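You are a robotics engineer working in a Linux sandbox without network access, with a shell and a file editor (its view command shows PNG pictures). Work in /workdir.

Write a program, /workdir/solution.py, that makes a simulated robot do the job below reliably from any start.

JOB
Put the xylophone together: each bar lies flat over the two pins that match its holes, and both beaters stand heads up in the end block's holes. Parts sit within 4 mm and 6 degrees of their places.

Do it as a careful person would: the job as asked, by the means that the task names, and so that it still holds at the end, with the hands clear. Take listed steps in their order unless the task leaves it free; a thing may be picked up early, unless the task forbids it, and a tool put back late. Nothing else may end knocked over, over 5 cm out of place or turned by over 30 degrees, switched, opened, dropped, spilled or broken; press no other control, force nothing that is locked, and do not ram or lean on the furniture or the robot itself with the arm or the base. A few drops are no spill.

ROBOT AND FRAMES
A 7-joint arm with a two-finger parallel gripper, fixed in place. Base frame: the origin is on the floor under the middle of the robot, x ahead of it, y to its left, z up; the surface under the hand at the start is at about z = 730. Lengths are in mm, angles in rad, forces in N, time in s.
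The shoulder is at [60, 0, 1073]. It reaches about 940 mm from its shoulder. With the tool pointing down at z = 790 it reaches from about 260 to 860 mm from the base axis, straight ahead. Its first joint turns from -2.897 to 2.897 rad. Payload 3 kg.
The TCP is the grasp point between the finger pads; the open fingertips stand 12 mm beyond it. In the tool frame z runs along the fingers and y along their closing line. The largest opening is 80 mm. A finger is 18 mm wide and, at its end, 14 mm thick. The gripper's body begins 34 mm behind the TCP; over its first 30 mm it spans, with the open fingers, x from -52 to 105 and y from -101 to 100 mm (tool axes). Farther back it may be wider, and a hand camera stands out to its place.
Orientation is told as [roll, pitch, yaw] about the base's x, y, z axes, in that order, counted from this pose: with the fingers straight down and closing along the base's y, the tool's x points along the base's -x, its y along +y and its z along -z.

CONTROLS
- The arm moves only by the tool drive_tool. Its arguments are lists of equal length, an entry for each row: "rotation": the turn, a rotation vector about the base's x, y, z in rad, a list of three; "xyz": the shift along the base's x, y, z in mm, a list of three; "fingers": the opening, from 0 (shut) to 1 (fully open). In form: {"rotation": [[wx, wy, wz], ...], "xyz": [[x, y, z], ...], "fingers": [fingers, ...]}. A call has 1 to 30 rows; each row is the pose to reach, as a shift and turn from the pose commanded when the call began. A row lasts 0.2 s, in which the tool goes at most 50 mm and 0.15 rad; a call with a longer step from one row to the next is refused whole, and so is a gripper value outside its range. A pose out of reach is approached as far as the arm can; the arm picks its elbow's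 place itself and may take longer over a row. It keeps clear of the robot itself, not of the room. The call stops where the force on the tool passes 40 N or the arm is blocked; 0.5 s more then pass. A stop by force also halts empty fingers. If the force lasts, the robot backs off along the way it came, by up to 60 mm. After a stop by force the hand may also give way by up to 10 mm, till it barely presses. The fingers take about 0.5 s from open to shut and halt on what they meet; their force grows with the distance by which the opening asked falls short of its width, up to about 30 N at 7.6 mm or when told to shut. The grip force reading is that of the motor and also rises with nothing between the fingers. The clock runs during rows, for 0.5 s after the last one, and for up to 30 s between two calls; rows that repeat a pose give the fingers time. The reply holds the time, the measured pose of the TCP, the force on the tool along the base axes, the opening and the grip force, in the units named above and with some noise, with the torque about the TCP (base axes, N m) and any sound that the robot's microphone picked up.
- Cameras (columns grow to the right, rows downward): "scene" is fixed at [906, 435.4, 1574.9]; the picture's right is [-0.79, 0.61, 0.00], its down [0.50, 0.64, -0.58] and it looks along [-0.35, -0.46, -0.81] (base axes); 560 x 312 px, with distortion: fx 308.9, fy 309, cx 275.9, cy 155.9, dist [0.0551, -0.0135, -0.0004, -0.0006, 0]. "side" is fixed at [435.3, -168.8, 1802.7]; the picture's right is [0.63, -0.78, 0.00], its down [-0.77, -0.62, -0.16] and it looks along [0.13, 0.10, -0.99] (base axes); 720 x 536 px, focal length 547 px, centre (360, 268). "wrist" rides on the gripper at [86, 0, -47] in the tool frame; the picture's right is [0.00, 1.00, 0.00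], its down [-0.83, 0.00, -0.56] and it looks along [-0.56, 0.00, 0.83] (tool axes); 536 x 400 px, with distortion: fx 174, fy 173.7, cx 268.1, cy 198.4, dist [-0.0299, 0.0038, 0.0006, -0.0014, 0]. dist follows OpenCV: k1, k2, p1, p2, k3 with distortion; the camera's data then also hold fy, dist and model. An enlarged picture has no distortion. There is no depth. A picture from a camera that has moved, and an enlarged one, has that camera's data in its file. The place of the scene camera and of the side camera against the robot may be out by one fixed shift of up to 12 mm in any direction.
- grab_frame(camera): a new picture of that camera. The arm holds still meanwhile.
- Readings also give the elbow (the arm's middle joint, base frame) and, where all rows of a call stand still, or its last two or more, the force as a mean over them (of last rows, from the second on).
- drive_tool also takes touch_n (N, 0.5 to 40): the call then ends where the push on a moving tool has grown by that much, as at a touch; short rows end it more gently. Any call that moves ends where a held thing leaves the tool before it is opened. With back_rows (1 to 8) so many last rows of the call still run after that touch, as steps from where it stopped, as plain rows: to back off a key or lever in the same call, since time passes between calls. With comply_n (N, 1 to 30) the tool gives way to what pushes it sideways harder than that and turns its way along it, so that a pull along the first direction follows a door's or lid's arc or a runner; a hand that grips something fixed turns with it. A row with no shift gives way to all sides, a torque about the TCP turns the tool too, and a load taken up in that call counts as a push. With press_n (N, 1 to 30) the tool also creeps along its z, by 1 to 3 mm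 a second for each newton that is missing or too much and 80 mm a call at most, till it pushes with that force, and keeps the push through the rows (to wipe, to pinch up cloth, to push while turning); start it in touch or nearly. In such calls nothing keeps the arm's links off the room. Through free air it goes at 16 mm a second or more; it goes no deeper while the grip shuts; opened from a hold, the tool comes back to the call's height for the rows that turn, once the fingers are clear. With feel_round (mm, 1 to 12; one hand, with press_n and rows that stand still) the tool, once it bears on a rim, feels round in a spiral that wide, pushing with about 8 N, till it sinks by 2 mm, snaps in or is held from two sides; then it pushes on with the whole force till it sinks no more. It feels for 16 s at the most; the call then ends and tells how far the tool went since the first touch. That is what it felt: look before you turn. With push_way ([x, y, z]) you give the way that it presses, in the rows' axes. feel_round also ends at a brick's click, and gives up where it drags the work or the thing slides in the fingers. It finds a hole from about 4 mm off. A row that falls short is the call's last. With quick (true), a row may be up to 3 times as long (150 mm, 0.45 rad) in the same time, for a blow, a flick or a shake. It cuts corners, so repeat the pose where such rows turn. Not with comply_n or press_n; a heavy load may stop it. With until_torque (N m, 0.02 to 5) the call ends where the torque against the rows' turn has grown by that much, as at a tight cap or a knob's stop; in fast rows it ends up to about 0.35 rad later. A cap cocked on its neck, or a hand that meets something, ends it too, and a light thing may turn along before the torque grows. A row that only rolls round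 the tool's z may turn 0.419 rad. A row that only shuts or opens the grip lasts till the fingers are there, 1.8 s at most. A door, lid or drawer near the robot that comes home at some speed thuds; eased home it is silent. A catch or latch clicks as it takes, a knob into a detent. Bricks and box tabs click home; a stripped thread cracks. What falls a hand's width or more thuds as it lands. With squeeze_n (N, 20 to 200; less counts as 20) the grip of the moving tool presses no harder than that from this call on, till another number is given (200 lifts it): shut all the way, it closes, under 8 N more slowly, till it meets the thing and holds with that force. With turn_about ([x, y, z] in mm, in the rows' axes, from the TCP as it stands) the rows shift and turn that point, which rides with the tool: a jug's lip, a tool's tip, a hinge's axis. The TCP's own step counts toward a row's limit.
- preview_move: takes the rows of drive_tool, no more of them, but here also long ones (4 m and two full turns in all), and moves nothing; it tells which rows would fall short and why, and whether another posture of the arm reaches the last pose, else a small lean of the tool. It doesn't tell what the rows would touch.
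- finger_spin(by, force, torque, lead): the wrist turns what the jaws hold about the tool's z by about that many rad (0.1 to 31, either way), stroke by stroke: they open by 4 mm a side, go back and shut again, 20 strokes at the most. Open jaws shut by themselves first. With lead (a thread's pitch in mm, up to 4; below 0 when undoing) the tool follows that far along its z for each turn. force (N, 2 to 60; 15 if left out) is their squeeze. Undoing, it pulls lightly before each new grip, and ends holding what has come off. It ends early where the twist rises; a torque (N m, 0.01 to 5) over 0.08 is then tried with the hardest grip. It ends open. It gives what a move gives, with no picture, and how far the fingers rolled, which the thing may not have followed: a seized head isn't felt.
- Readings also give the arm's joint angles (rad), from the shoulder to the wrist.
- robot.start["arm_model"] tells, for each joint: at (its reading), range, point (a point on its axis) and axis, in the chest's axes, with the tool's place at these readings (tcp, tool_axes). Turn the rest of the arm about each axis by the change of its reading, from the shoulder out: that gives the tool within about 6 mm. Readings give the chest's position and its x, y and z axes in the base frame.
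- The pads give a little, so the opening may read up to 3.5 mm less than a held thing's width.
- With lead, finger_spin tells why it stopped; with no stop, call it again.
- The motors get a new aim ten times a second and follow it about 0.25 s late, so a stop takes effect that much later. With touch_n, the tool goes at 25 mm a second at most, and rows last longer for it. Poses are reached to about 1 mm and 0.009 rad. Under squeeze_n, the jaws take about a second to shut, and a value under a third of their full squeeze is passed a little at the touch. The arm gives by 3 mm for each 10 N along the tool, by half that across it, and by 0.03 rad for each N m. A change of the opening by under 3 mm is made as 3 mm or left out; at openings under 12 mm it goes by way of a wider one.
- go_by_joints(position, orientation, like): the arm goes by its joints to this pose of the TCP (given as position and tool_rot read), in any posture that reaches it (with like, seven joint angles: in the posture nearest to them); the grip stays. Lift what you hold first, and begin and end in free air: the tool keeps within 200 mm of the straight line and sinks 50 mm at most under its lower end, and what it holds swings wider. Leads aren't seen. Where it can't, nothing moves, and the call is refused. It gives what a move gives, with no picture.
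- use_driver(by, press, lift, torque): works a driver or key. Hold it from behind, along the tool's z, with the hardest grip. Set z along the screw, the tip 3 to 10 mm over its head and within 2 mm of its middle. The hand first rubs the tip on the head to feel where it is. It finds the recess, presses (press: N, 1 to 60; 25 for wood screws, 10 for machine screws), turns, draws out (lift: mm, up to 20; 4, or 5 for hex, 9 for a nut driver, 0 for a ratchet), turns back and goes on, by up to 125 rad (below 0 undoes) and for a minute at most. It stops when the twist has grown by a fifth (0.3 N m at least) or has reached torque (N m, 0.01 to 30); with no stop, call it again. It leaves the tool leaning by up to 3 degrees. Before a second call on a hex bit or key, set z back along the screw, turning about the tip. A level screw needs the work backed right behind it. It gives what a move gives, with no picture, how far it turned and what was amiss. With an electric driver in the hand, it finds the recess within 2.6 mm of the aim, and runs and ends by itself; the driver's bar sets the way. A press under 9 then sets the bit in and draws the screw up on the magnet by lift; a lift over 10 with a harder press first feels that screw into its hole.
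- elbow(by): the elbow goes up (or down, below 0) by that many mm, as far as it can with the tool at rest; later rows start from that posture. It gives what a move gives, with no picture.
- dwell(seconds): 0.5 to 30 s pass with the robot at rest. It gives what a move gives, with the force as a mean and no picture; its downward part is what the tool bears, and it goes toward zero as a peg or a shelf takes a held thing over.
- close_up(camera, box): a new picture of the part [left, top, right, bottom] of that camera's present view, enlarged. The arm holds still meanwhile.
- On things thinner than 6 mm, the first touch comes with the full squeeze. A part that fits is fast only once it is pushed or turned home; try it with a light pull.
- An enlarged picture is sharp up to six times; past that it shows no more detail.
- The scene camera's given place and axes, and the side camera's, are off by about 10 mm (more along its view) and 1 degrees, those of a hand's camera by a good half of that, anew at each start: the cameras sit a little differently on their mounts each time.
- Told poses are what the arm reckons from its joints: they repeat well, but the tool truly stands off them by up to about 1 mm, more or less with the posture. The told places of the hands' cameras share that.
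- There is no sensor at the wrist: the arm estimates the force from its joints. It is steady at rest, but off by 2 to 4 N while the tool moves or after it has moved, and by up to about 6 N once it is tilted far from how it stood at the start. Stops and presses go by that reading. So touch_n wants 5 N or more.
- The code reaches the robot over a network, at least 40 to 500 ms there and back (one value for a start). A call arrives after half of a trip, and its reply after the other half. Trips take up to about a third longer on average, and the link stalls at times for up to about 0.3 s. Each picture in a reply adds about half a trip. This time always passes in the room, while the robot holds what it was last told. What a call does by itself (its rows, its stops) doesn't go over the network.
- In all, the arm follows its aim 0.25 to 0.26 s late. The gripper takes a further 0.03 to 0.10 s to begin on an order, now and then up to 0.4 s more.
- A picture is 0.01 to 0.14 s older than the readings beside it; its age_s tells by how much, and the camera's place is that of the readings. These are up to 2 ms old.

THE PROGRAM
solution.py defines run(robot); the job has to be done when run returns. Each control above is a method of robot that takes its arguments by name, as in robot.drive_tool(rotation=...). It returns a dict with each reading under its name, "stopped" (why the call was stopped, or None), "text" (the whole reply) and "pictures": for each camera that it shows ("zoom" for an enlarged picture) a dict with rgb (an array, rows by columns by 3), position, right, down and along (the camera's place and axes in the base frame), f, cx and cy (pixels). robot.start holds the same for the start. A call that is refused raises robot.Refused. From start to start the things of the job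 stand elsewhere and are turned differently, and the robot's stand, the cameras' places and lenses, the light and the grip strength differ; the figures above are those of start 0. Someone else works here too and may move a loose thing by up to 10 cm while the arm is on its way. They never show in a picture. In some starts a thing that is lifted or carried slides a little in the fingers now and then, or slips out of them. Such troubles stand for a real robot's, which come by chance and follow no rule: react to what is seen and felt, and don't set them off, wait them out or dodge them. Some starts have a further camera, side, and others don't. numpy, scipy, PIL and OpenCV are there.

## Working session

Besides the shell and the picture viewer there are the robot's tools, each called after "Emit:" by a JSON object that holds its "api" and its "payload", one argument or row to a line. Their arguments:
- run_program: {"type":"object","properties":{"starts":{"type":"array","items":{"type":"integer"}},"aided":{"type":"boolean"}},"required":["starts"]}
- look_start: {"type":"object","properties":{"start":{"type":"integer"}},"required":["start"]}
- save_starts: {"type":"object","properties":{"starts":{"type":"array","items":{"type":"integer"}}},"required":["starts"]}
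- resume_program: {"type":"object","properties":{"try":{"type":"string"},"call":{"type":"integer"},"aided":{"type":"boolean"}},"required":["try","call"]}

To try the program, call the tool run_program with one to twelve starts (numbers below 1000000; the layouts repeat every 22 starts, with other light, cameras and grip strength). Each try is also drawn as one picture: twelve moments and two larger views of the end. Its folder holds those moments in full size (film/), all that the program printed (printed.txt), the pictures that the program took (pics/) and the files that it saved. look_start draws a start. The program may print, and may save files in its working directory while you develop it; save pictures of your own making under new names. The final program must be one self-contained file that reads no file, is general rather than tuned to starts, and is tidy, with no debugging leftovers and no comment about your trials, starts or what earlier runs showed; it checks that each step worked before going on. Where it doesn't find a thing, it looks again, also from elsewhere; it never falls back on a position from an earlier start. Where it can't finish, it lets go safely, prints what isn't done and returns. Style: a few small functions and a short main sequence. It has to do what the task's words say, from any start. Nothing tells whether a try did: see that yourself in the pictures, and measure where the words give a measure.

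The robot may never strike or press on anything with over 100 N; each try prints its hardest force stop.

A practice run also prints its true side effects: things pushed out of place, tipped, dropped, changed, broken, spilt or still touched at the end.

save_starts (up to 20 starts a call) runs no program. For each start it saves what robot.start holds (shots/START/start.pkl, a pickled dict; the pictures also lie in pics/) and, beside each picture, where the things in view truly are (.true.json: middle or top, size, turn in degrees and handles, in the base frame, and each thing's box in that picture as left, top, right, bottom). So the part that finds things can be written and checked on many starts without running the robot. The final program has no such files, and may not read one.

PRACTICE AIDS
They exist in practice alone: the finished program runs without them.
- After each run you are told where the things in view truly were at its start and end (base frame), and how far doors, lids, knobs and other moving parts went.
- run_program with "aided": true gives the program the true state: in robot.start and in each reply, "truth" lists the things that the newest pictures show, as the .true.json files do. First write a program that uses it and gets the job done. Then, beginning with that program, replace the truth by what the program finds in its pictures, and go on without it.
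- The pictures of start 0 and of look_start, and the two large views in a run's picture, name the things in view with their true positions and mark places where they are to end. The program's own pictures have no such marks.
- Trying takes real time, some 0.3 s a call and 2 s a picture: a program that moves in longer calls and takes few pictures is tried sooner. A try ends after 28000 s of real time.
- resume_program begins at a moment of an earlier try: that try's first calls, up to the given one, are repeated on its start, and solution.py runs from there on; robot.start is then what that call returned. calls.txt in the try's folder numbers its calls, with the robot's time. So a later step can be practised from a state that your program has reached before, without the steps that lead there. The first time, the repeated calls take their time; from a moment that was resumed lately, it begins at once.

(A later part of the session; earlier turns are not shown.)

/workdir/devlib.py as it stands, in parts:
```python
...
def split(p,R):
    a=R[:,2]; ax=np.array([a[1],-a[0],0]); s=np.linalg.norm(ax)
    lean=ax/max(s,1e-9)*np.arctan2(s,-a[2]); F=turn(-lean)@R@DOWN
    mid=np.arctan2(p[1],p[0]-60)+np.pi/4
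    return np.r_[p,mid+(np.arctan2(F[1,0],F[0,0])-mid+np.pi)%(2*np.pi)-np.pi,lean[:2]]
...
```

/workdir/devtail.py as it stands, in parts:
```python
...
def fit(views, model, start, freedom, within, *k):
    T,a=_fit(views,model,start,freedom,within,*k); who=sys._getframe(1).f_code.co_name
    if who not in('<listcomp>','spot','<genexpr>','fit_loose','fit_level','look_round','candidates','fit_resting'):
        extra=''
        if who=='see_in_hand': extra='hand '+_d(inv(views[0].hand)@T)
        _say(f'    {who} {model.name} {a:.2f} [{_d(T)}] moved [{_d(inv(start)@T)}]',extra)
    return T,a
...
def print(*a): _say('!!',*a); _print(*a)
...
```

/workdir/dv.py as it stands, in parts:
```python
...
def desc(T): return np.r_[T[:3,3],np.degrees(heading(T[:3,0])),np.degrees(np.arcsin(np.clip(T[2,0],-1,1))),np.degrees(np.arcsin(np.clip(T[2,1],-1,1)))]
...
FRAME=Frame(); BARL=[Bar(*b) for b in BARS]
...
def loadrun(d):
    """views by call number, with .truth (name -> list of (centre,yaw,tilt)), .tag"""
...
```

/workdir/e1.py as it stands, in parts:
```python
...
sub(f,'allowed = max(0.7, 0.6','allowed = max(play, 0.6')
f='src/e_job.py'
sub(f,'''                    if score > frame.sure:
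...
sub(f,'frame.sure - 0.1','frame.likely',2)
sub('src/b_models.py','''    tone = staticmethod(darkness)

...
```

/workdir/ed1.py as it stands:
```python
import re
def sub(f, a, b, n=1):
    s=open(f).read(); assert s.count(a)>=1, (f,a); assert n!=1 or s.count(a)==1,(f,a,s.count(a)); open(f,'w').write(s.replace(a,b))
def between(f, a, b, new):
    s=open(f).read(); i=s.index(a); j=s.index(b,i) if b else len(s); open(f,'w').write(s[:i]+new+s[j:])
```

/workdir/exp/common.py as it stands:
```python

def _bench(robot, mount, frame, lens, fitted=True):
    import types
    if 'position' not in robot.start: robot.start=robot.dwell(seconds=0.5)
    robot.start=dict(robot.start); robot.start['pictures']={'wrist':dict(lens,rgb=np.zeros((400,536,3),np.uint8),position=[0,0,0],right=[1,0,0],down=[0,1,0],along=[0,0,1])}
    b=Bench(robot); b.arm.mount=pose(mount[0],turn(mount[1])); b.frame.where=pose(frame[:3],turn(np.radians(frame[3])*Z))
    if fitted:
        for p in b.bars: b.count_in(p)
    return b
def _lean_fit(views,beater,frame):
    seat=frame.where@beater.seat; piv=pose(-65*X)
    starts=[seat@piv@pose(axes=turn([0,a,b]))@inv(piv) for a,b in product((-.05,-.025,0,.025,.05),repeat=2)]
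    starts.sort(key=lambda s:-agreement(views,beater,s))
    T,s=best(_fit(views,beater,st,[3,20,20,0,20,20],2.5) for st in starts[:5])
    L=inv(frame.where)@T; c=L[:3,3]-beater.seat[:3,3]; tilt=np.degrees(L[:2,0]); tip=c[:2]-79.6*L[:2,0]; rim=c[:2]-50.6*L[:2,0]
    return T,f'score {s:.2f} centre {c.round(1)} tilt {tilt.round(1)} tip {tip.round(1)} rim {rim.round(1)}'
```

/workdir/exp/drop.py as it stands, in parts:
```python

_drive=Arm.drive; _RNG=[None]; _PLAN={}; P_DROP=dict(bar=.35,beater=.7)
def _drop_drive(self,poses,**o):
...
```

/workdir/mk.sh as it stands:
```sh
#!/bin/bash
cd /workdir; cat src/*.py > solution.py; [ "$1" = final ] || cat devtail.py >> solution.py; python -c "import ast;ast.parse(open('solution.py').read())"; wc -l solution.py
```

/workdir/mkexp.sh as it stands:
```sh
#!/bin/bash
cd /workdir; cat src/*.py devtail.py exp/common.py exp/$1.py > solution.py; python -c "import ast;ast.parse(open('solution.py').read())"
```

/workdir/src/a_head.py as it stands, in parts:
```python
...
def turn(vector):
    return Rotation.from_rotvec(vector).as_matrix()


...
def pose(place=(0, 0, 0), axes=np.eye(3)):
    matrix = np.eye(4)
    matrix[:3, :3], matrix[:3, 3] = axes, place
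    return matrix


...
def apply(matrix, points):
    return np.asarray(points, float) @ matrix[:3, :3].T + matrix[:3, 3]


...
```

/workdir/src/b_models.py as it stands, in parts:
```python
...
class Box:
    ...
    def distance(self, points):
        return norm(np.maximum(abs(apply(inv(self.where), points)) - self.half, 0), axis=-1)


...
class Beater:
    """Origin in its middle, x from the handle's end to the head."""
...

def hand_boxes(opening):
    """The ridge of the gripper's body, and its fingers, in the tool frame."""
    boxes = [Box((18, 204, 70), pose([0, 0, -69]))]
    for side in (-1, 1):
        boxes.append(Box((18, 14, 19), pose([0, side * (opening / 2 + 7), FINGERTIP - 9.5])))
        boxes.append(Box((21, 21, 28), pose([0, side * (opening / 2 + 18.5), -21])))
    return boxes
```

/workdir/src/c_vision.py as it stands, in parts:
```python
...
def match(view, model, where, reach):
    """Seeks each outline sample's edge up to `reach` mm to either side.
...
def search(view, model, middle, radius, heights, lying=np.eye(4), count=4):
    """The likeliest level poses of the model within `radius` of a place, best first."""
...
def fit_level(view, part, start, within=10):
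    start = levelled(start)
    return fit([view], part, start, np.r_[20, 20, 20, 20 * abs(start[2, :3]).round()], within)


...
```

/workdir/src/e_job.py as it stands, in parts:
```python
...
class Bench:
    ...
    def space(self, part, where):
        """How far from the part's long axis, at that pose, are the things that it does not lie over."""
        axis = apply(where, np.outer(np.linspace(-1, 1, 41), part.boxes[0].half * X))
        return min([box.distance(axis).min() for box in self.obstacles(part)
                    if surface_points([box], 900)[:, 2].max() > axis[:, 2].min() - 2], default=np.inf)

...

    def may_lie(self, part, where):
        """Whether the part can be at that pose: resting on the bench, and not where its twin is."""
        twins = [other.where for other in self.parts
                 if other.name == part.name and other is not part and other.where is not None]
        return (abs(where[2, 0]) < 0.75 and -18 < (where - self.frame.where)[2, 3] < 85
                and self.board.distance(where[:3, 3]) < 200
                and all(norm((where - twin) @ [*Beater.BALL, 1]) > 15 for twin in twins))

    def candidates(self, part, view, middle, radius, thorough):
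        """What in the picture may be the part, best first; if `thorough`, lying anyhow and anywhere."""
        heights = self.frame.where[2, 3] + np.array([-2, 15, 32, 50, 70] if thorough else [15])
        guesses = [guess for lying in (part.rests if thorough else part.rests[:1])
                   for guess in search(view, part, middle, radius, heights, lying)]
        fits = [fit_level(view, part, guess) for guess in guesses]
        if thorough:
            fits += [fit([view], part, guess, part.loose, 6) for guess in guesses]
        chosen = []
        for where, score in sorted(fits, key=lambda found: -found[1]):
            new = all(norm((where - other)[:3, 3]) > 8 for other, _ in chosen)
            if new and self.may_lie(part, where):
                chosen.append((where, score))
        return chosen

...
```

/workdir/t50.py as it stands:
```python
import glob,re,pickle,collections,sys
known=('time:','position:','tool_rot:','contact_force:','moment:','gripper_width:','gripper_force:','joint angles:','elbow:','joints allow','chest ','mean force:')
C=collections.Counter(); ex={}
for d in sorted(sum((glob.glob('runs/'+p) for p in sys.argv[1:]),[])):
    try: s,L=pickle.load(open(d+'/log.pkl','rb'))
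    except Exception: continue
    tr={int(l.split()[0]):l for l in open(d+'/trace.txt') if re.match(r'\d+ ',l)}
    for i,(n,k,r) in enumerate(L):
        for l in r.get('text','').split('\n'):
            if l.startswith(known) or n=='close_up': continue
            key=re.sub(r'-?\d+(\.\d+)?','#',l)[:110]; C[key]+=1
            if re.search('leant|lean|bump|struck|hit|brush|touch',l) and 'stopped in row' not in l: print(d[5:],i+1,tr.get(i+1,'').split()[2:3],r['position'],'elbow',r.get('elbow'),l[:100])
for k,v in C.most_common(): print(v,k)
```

View /workdir/m.png

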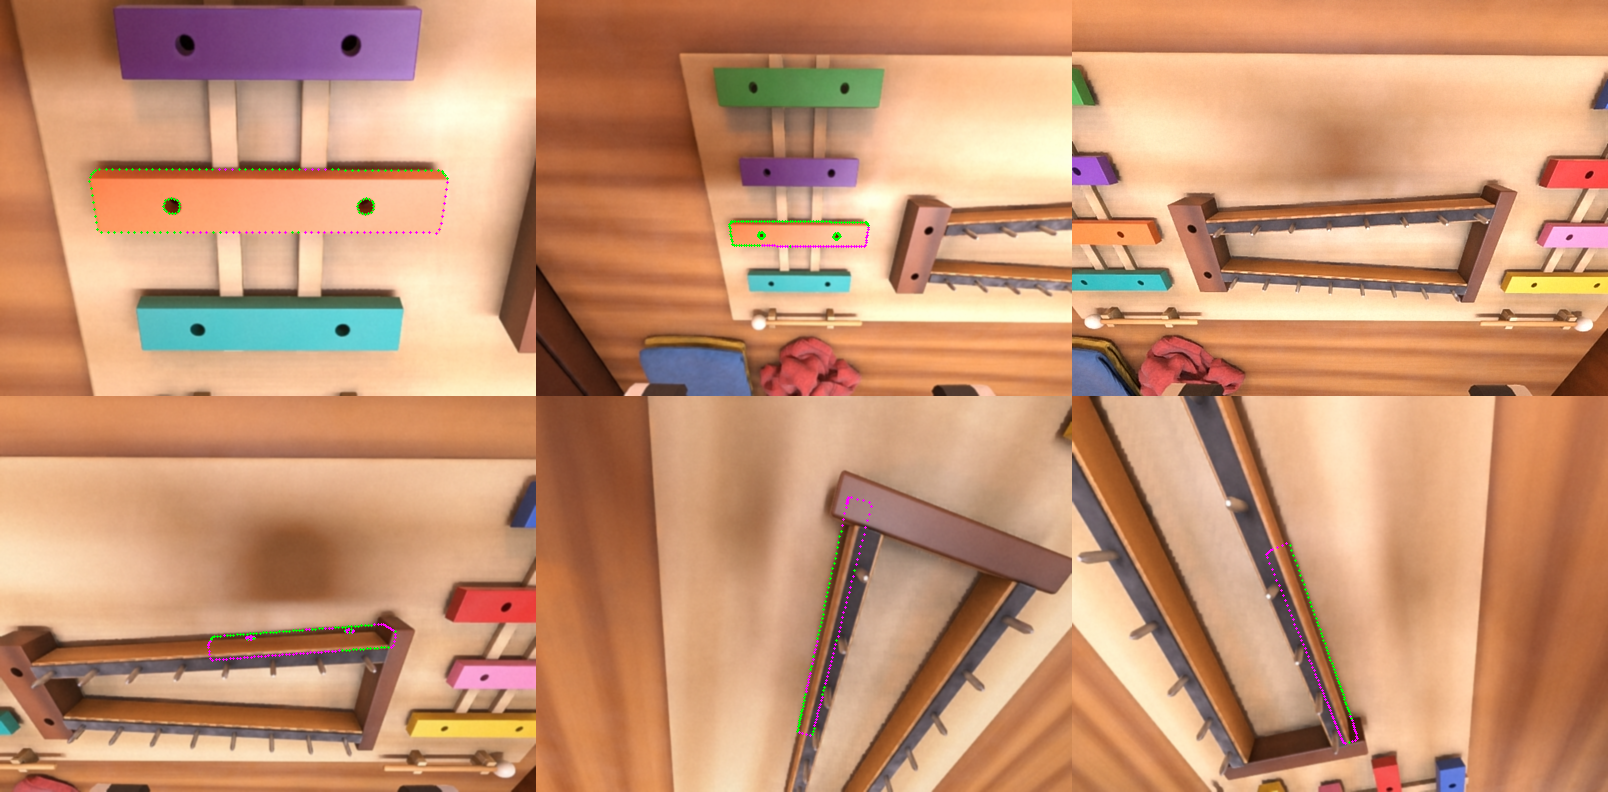

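```bash
cd /workdir && cat > t52.py <<'E'
exec(open('dv.py').read())
V,tags,m,F=loadrun('runs/042_start6000')
o=[b for b in BARL if b.name.startswith('orange')][0]
for k,place in ((54,[0,-290,15]),(204,[0,-290,15]),(63,[0,0,15])):
    v=V[k]; mid=apply(F,place); H=F[2,3]+np.array([-2,15,32,50,70])
    print('view',k)
    for lying in o.rests:
        for g in search(v,o,mid,210,H,lying,count=6):
            w,s=fit_level(v,o,g); w2,s2=fit([v],o,g,o.loose,6)
            print('  ',desc(g),'->',desc(w),round(s,2),round(s2,2))
E
python t52.py
```

```text
view 54
   [ 494.7 -444.2  738.7   90.     0.     0. ] -> [ 494.7 -444.2  738.7   90.     0.     0. ] 0.0 0.28
   [ 494.7 -412.7  738.7   90.     0.     0. ] -> [ 492.76 -401.07  742.47   90.07    0.      0.  ] 0.33 0.25
   [ 496.2 -477.2  738.7   93.     0.     0. ] -> [ 496.2 -477.2  738.7   93.     0.     0. ] 0.0 0.17
   [ 508.2 -466.7  790.7   93.     0.     0. ] -> [ 508.2 -466.7  790.7   93.     0.     0. ] 0.0 0.0
   [ 506.7 -426.2  790.7   93.     0.     0. ] -> [ 502.3  -413.34  794.02   90.07    0.      0.  ] 0.32 0.0
   [ 644.7 -363.2  790.7   90.     0.     0. ] -> [ 642.08 -359.72  805.82   89.95    0.      0.  ] 0.28 0.35
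   [ 673.2 -165.2  810.7   87.     0.    90. ] -> [730.89 -81.36 707.18  86.72   0.    90.  ] 0.52 0.0
   [ 649.2 -378.2  738.7   90.     0.    90. ] -> [ 643.99 -375.37  742.71   90.05   -0.     90.  ] 0.36 0.3
   [ 601.2 -543.2  772.7   90.     0.    90. ] -> [ 571.74 -496.59  916.49   88.52    0.     90.  ] 0.4 0.0
   [ 632.7 -160.7  755.7   93.     0.    90. ] -> [ 648.98 -138.85  711.67   93.38   -0.     90.  ] 0.54 0.0
   [ 692.7 -160.7  772.7   87.     0.    90. ] -> [ 694.61 -164.68  768.4    86.68    0.     90.  ] 0.35 0.65
   [ 671.7 -195.2  810.7   87.     0.    90. ] -> [ 684.62 -186.71  785.37   86.66    0.     90.  ] 0.29 0.0
view 204
   [ 659.7 -379.7  738.7   90.     0.     0. ] -> [ 661.09 -375.19  754.39   90.03    0.      0.  ] 0.75 0.45
   [ 494.7 -420.2  738.7   90.     0.     0. ] -> [ 492.58 -408.88  741.4    90.11    0.      0.  ] 0.31 0.0
   [ 499.2 -444.2  755.7   90.     0.     0. ] -> [ 499.2 -444.2  755.7   90.     0.     0. ] 0.0 0.22
   [ 644.7 -364.7  790.7   90.     0.     0. ] -> [ 642.15 -359.81  805.69   89.94    0.      0.  ] 0.29 0.42
   [ 499.2 -474.2  755.7   93.     0.     0. ] -> [ 495.6  -474.23  757.15   90.13    0.      0.  ] 0.25 0.25
   [ 637.2 -390.2  810.7   90.     0.     0. ] -> [ 647.96 -380.62  786.19   89.79    0.      0.  ] 0.41 0.09
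   [ 649.2 -378.2  738.7   90.     0.    90. ] -> [ 646.71 -373.12  734.51   90.     -0.     90.  ] 0.36 0.01
   [ 601.2 -543.2  772.7   90.     0.    90. ] -> [ 601.2 -543.2  772.7   90.     0.    90. ] 0.0 0.0
   [ 511.2 -450.2  810.7   90.     0.    90. ] -> [ 506.98 -450.21  792.13   90.08   -0.     90.  ] 0.25 0.26
   [ 695.7 -252.2  755.7    0.     0.    90. ] -> [ 695.66 -259.56  765.47   -6.47    0.     90.  ] 0.13 0.57
   [ 512.7 -412.7  810.7   90.     0.    90. ] -> [ 512.7 -412.7  810.7   90.     0.    90. ] 0.0 0.3
   [ 667.2 -246.2  738.7    3.     0.    90. ] -> [ 745.11 -179.82  592.97   -0.01    0.     90.  ] 0.69 0.3
view 63
   [632.7 -83.7 772.7  93.    0.    0. ] -> [639.37 -92.77 755.19  93.45   0.     0.  ] 0.4 0.39
   [631.2 -50.7 772.7  93.    0.    0. ] -> [636.74 -49.52 755.21  93.53   0.     0.  ] 0.36 0.23
   [721.2  18.3 738.7  87.    0.    0. ] -> [774.26  72.24 652.07  86.52   0.     0.  ] 0.41 0.44
   [ 710.7 -160.2  738.7   87.     0.     0. ] -> [ 773.14 -225.23  620.21   84.66    0.      0.  ] 0.36 0.56
   [626.7  -1.2 772.7  96.    0.    0. ] -> [632.02   7.11 758.54  94.02   0.     0.  ] 0.52 0.24
   [617.7 -25.2 810.7  96.    0.    0. ] -> [632.06   7.23 758.35  94.01   0.     0.  ] 0.52 0.1
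   [623.7   7.8 755.7  93.    0.   90. ] -> [643.91  55.04 674.52  94.29  -0.    90.  ] 0.46 0.45
   [631.2 -43.2 738.7  93.    0.   90. ] -> [653.53 -42.88 664.04  93.51  -0.    90.  ] 0.5 0.68
   [634.2 -83.7 738.7  93.    0.   90. ] -> [656.1  -80.96 663.23  93.5   -0.    90.  ] 0.57 0.32
   [616.2 -13.2 790.7  93.    0.   90. ] -> [642.13  48.99 684.4   93.56  -0.    90.  ] 0.46 0.3
   [622.2 -98.7 790.7  93.    0.   90. ] -> [656.84 -86.61 661.81  93.48  -0.    90.  ] 0.5 0.0
   [677.7 -26.7 810.7  87.    0.   90. ] -> [735.98  23.89 716.86  86.62   0.    90.  ] 0.38 0.0
```

```bash
cd /workdir && python - <<'E'
from ed1 import *
f='src/b_models.py'
sub(f,"""def hand_boxes(opening):""",'''def spine(part, where):
    """Points along the part's long axis, at that pose."""
    return apply(where, np.outer(np.linspace(-1, 1, 41), part.boxes[0].half * X))


def hand_boxes(opening):''')
f='src/e_job.py'
sub(f,"""        axis = apply(where, np.outer(np.linspace(-1, 1, 41), part.boxes[0].half * X))
""","""        axis = spine(part, where)
""")
between(f,"    def may_lie(self","    def candidates(",'''    def may_lie(self, part, where):
        """Whether the part can be at that pose: on the bench, and not in the frame's wood or its twin."""
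        twins = [other.where for other in self.parts
                 if other.name == part.name and other is not part and other.where is not None]
        axis = spine(part, inv(self.frame.where) @ where)
        in_wood = np.any([box.distance(axis) < part.THICK / 2 - 3 for box in self.frame.wood], axis=0)
        return (abs(where[2, 0]) < 0.75 and -18 < (where - self.frame.where)[2, 3] < 85
                and self.board.distance(where[:3, 3]) < 200 and in_wood.mean() < 0.3
                and all(norm((where - twin) @ [*Beater.BALL, 1]) > 15 for twin in twins))

''')
E
awk 'length>106' src/*.py; cat > t53.py <<'E'
# every accepted sighting in the logs: would the wood test reject it?
exec(open('dv.py').read())
n=0; worst=[]
for d in sorted(glob.glob('runs/0[2-4]*')):
    try: tr=open(d+'/trace.txt').read()
    except: continue
    F=None
    for l in tr.split('\n'):
        m=re.match(r' +FRAME (\S+) (\S+) (\S+) (\S+)',l) or re.match(r' +see_frame frame (?:0\.[7-9]|1\.)\S* \[(\S+) (\S+) (\S+) (\S+)',l)
        if m: f=list(map(float,m.groups())); F=pose(f[:3],turn(np.radians(f[3])*Z))
        m=re.match(r' +(CONF|ROUND) (beater|\w+ bar) True (\S+) (.*)',l)
        if m and F is not None:
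            v=list(map(float,m[4].split())); part=Beater() if m[2]=='beater' else [b for b in BARL if b.name==m[2]][0]
            W=pose(v[:3],turn(np.radians(v[3])*Z)@turn(-np.radians(v[4])*Y)); ax=spine(part,inv(F)@W)
            w=np.any([b.distance(ax)<part.THICK/2-3 for b in FRAME.wood],axis=0).mean(); n+=1
            if w>0: worst.append((round(w,2),d[5:],l.strip()))
print(n); [print(w) for w in sorted(worst,reverse=True)[:12]]
E
python t53.py
```

```text
1557
(np.float64(1.0), '042_start6000', 'ROUND orange bar True 0.74 627.8 7.6 757.2 93.6 -2.7 86.4')
(np.float64(1.0), '037_start4007', 'ROUND pink bar True 0.85 688.0 133.4 770.9 -0.2 0.2 83.0')
(np.float64(1.0), '023_start16', 'ROUND orange bar True 0.87 635.0 -36.9 743.3 93.8 1.6 82.4')
(np.float64(1.0), '023_start16', 'ROUND orange bar True 0.85 717.3 -16.8 756.0 84.3 -4.2 -21.9')
(np.float64(1.0), '023_start16', 'ROUND orange bar True 0.78 715.6 -11.6 745.8 86.0 -3.2 80.6')
(np.float64(0.17), '037_start4007', 'ROUND pink bar True 0.94 707.8 109.4 777.9 -3.6 13.0 -3.8')
```

```bash
cd /workdir && rm -rf bak/src_043; cp -r src bak/src_043; sed -i 's/SEED=23/SEED=31/; s/bar=.35,beater=.7/bar=.25,beater=.9/' exp/drop.py; ./mkexp.sh drop
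```

```text
(no output)
```

Emit:
{"api": "run_program", "payload": {
  "starts": [6000,909862,6005,478572],
  "aided": true
}}

```text
start 6000: the program ran to its end; ended at 994 s after 395 calls; force stops 0; side effects: none; picture: runs/043_start6000/film.png
truly, at the start (base frame, mm): red xylophone bar middle [597.0, 215.0, 755.0], turned -90.0 degrees; orange xylophone bar middle [662.0, -375.0, 755.0], turned -90.0 degrees; yellow xylophone bar middle [727.0, 215.0, 755.0], turned -90.0 degrees; green xylophone bar middle [532.0, -375.0, 755.0], turned -90.0 degrees; teal xylophone bar middle [727.0, -375.0, 755.0], turned -90.0 degrees; blue xylophone bar middle [532.0, 215.0, 755.0], turned -90.0 degrees; purple xylophone bar middle [597.0, -375.0, 755.0], turned -90.0 degrees; pink xylophone bar middle [662.0, 215.0, 755.0], turned -90.0 degrees; xylophone beater middle [793.0, 205.0, 762.0], turned 0.0 degrees; xylophone beater middle [793.0, -365.0, 762.0], turned 180.0 degrees; xylophone frame middle [677.0, -80.0, 774.0], turned -90.0 degrees; plywood board middle [657.0, -80.0, 746.0], turned -90.0 degrees
truly, at the end (base frame, mm): red xylophone bar middle [677.0, 57.0, 788.0], turned -180.0 degrees; orange xylophone bar middle [678.0, 20.0, 788.0], turned 0.0 degrees; yellow xylophone bar middle [677.0, -17.0, 788.0], turned 180.0 degrees; green xylophone bar middle [677.0, -53.0, 788.0], turned 0.0 degrees; teal xylophone bar middle [676.0, -90.0, 788.0], turned 0.0 degrees; blue xylophone bar middle [677.0, -128.0, 788.0], turned -180.0 degrees; purple xylophone bar middle [676.0, -164.0, 788.0], turned 0.0 degrees; pink xylophone bar middle [677.0, -201.0, 788.0], turned -180.0 degrees; xylophone beater middle [650.0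, -238.0, 830.0], turned -114.0 degrees; xylophone beater middle [708.0, -237.0, 830.0], turned 57.0 degrees; xylophone frame middle [677.0, -80.0, 774.0], turned -90.0 degrees; plywood board middle [657.0, -80.0, 746.0], turned -90.0 degrees; red t-shirt middle [969.0, -367.0, 761.0], its own corners (two of the hem, then the upper outer ends) [[946.0, -396.0, 731.0], [954.0, -332.0, 731.0], [945.0, -280.0, 731.0], [1007.0, -406.0, 731.0]], the middle of its top edge [981.0, -345.0, 788.0], 20% lying open; folded blue t-shirt middle [962.0, -551.0, 761.0], turned -91.0 degrees; folded yellow t-shirt middle [964.0, -557.0, 740.0], turned -92.0 degrees
truly, parts that move: top right linen drawer slides from 0 (shut) to 304 (open) mm: 0 at the start, 0 to 0 on the way, 0 at the end
red bar: INJECTED drop at [596. 215. 814.]
purple bar: INJECTED drop at [ 596. -376.  814.]
pink bar: INJECTED drop at [668.  36. 832.]
beater: INJECTED drop at [ 677. -340.  834.]
beater: the fingers do not get hold of it
beater: INJECTED drop at [792. 219. 812.]
the xylophone is together

start 909862: the program ran to its end; ended at 927 s after 349 calls; force stops 0; side effects: none; picture: runs/043_start909862/film.png
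truly, at the start (base frame, mm): red xylophone bar middle [597.0, 165.0, 755.0], turned -90.0 degrees; orange xylophone bar middle [662.0, -425.0, 755.0], turned -90.0 degrees; yellow xylophone bar middle [727.0, 165.0, 755.0], turned -90.0 degrees; green xylophone bar middle [532.0, -425.0, 755.0], turned -90.0 degrees; teal xylophone bar middle [727.0, -425.0, 755.0], turned -90.0 degrees; blue xylophone bar middle [532.0, 165.0, 755.0], turned -90.0 degrees; purple xylophone bar middle [597.0, -425.0, 755.0], turned -90.0 degrees; pink xylophone bar middle [662.0, 165.0, 755.0], turned -90.0 degrees; xylophone beater middle [793.0, 155.0, 762.0], turned 0.0 degrees; xylophone beater middle [793.0, -415.0, 762.0], turned 180.0 degrees; xylophone frame middle [677.0, -130.0, 774.0], turned -90.0 degrees; plywood board middle [657.0, -130.0, 746.0], turned -90.0 degrees
truly, at the end (base frame, mm): red xylophone bar middle [677.0, 7.0, 788.0], turned 180.0 degrees; orange xylophone bar middle [677.0, -30.0, 788.0], turned 0.0 degrees; yellow xylophone bar middle [678.0, -67.0, 788.0], turned 180.0 degrees; green xylophone bar middle [678.0, -105.0, 788.0], turned 0.0 degrees; teal xylophone bar middle [676.0, -141.0, 788.0], turned 0.0 degrees; blue xylophone bar middle [677.0, -178.0, 788.0], turned -180.0 degrees; purple xylophone bar middle [677.0, -215.0, 788.0], turned 0.0 degrees; pink xylophone bar middle [677.0, -252.0, 788.0], turned 0.0 degrees; xylophone beater middle [648.0, -288.0, 830.0], turned -139.0 degrees; xylophone beater middle [705.0, -287.0, 830.0], turned 16.0 degrees; xylophone frame middle [677.0, -131.0, 774.0], turned -90.0 degrees; plywood board middle [657.0, -130.0, 746.0], turned -90.0 degrees
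truly, parts that move: top right linen drawer slides from 0 (shut) to 304 (open) mm: 0 at the start, 0 to 0 on the way, 0 at the end
red bar: INJECTED drop at [596. 164. 815.]
purple bar: INJECTED drop at [ 597. -425.  815.]
pink bar: INJECTED drop at [668. -14. 833.]
pink bar: it lies too near to something
beater: INJECTED drop at [ 676. -391.  835.]
beater: it is held askew
beater: INJECTED drop at [793. 169. 813.]
the xylophone is together

start 6005: the program ran to its end; ended at 746 s after 336 calls; force stops 0; side effects: none; picture: runs/043_start6005/film.png
truly, at the start (base frame, mm): red xylophone bar middle [547.0, 115.0, 755.0], turned -90.0 degrees; orange xylophone bar middle [612.0, -475.0, 755.0], turned -90.0 degrees; yellow xylophone bar middle [677.0, 115.0, 755.0], turned -90.0 degrees; green xylophone bar middle [482.0, -475.0, 755.0], turned -90.0 degrees; teal xylophone bar middle [677.0, -475.0, 755.0], turned -90.0 degrees; blue xylophone bar middle [482.0, 115.0, 755.0], turned -90.0 degrees; purple xylophone bar middle [547.0, -475.0, 755.0], turned -90.0 degrees; pink xylophone bar middle [612.0, 115.0, 755.0], turned -90.0 degrees; xylophone beater middle [743.0, 105.0, 762.0], turned 0.0 degrees; xylophone beater middle [743.0, -465.0, 762.0], turned 180.0 degrees; xylophone frame middle [627.0, -180.0, 774.0], turned -90.0 degrees; plywood board middle [607.0, -180.0, 746.0], turned -90.0 degrees
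truly, at the end (base frame, mm): red xylophone bar middle [628.0, -42.0, 788.0], turned 0.0 degrees; orange xylophone bar middle [627.0, -80.0, 788.0], turned 0.0 degrees; yellow xylophone bar middle [627.0, -117.0, 788.0], turned -180.0 degrees; green xylophone bar middle [627.0, -154.0, 788.0], turned 0.0 degrees; teal xylophone bar middle [626.0, -190.0, 788.0], turned 0.0 degrees; blue xylophone bar middle [627.0, -227.0, 788.0], turned -180.0 degrees; purple xylophone bar middle [627.0, -264.0, 788.0], turned 0.0 degrees; pink xylophone bar middle [627.0, -302.0, 788.0], turned -180.0 degrees; xylophone beater middle [598.0, -339.0, 830.0], turned -113.0 degrees; xylophone beater middle [655.0, -336.0, 830.0], turned 107.0 degrees; xylophone frame middle [627.0, -180.0, 774.0], turned -90.0 degrees; plywood board middle [607.0, -180.0, 746.0], turned -90.0 degrees; red t-shirt middle [919.0, -467.0, 761.0], its own corners (two of the hem, then the upper outer ends) [[896.0, -496.0, 731.0], [904.0, -432.0, 731.0], [895.0, -380.0, 731.0], [957.0, -506.0, 731.0]], the middle of its top edge [931.0, -445.0, 788.0], 20% lying open
truly, parts that move: top right linen drawer slides from 0 (shut) to 304 (open) mm: 0 at the start, 0 to 0 on the way, 0 at the end
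red bar: INJECTED drop at [611.  -8. 834.]
red bar: it is held askew
red bar: it is held askew
beater: INJECTED drop at [ 628. -439.  849.]
beater: INJECTED drop at [ 624. -190.  934.]
the xylophone is together

start 478572: the program ran to its end; ended at 700 s after 317 calls; force stops 0; side effects: none; picture: runs/043_start478572/film.png
truly, at the start (base frame, mm): red xylophone bar middle [270.0, 645.0, 755.0], turned -45.0 degrees; orange xylophone bar middle [733.0, 274.0, 755.0], turned -45.0 degrees; yellow xylophone bar middle [362.0, 737.0, 755.0], turned -45.0 degrees; green xylophone bar middle [641.0, 182.0, 755.0], turned -45.0 degrees; teal xylophone bar middle [779.0, 320.0, 755.0], turned -45.0 degrees; blue xylophone bar middle [224.0, 599.0, 755.0], turned -45.0 degrees; purple xylophone bar middle [687.0, 228.0, 755.0], turned -45.0 degrees; pink xylophone bar middle [316.0, 691.0, 755.0], turned -45.0 degrees; xylophone beater middle [415.0, 776.0, 762.0], turned 45.0 degrees; xylophone beater middle [818.0, 374.0, 762.0], turned -135.0 degrees
truly, at the end (base frame, mm): red xylophone bar middle [438.0, 590.0, 788.0], turned -135.0 degrees; orange xylophone bar middle [465.0, 563.0, 788.0], turned 45.0 degrees; yellow xylophone bar middle [491.0, 537.0, 788.0], turned -135.0 degrees; green xylophone bar middle [516.0, 512.0, 788.0], turned 45.0 degrees; teal xylophone bar middle [542.0, 486.0, 788.0], turned 45.0 degrees; blue xylophone bar middle [569.0, 460.0, 788.0], turned -135.0 degrees; purple xylophone bar middle [595.0, 433.0, 788.0], turned 45.0 degrees; pink xylophone bar middle [621.0, 407.0, 788.0], turned -135.0 degrees; xylophone beater middle [627.0, 362.0, 830.0], turned -32.0 degrees; xylophone beater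 middle [666.0, 403.0, 830.0], turned 150.0 degrees; xylophone frame middle [535.0, 493.0, 774.0], turned -45.0 degrees; plywood board middle [521.0, 479.0, 746.0], turned -45.0 degrees
truly, parts that move: top right linen drawer slides from 0 (shut) to 304 (open) mm: 0 at the start, 0 to 0 on the way, 0 at the end
teal bar: INJECTED drop at [779. 319. 813.]
pink bar: INJECTED drop at [314. 690. 814.]
beater: INJECTED drop at [718. 310. 849.]
beater: INJECTED drop at [421. 769. 802.]
the xylophone is together
```

```bash
cd /workdir && python t50.py '043*'; grep -c 'ROUND orange' runs/043_start6000/trace.txt; grep -E '(ROUND|CONF) orange' runs/043_start6000/trace.txt | head; ./mk.sh final; cp solution.py bak/final_044.py; md5sum solution.py; awk 'length>106' solution.py | wc -l; grep -n -i -E 'open\(|pickle|truth|debug|trial|INJECT|sys\.' solution.py; python - <<'E'
import ast,re,collections,numpy as np
s=open('/workdir/solution.py').read(); t=ast.parse(s)
names=collections.Counter(re.findall(r'[A-Za-z_]\w*',s)); defs=set()
for n in ast.walk(t):
    if isinstance(n,(ast.FunctionDef,ast.ClassDef)): defs.add(n.name)
    elif isinstance(n,ast.Name) and isinstance(n.ctx,ast.Store): defs.add(n.id)
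    elif isinstance(n,ast.Attribute) and isinstance(n.ctx,ast.Store): defs.add(n.attr)
print('once:',[d for d in defs if names[d]<2])
r=np.random.default_rng(77); print([int(22*r.integers(500,45000)+k) for k in range(0,22,2)])
E
```

```text
20 stopped in row #: the force on the tool changed by as much as was asked; the commanded pose now lies on the ro
2 heard: thud
1
    CONF orange bar False 0.67 661.2 -375.1 754.0 90.1 0.0 0.0
    ROUND orange bar True 0.92 660.9 -375.1 754.8 90.0 -0.2 -1.3
    CONF orange bar True 0.97 661.0 -375.6 754.5 90.1 0.0 0.0
1472 solution.py
6dfe8cc23fa989fb777521ecc651af0b  solution.py
0
once: ['run']
[69520, 780408, 632372, 550600, 789720, 249776, 857880, 338440, 959062, 323000, 361106]
```

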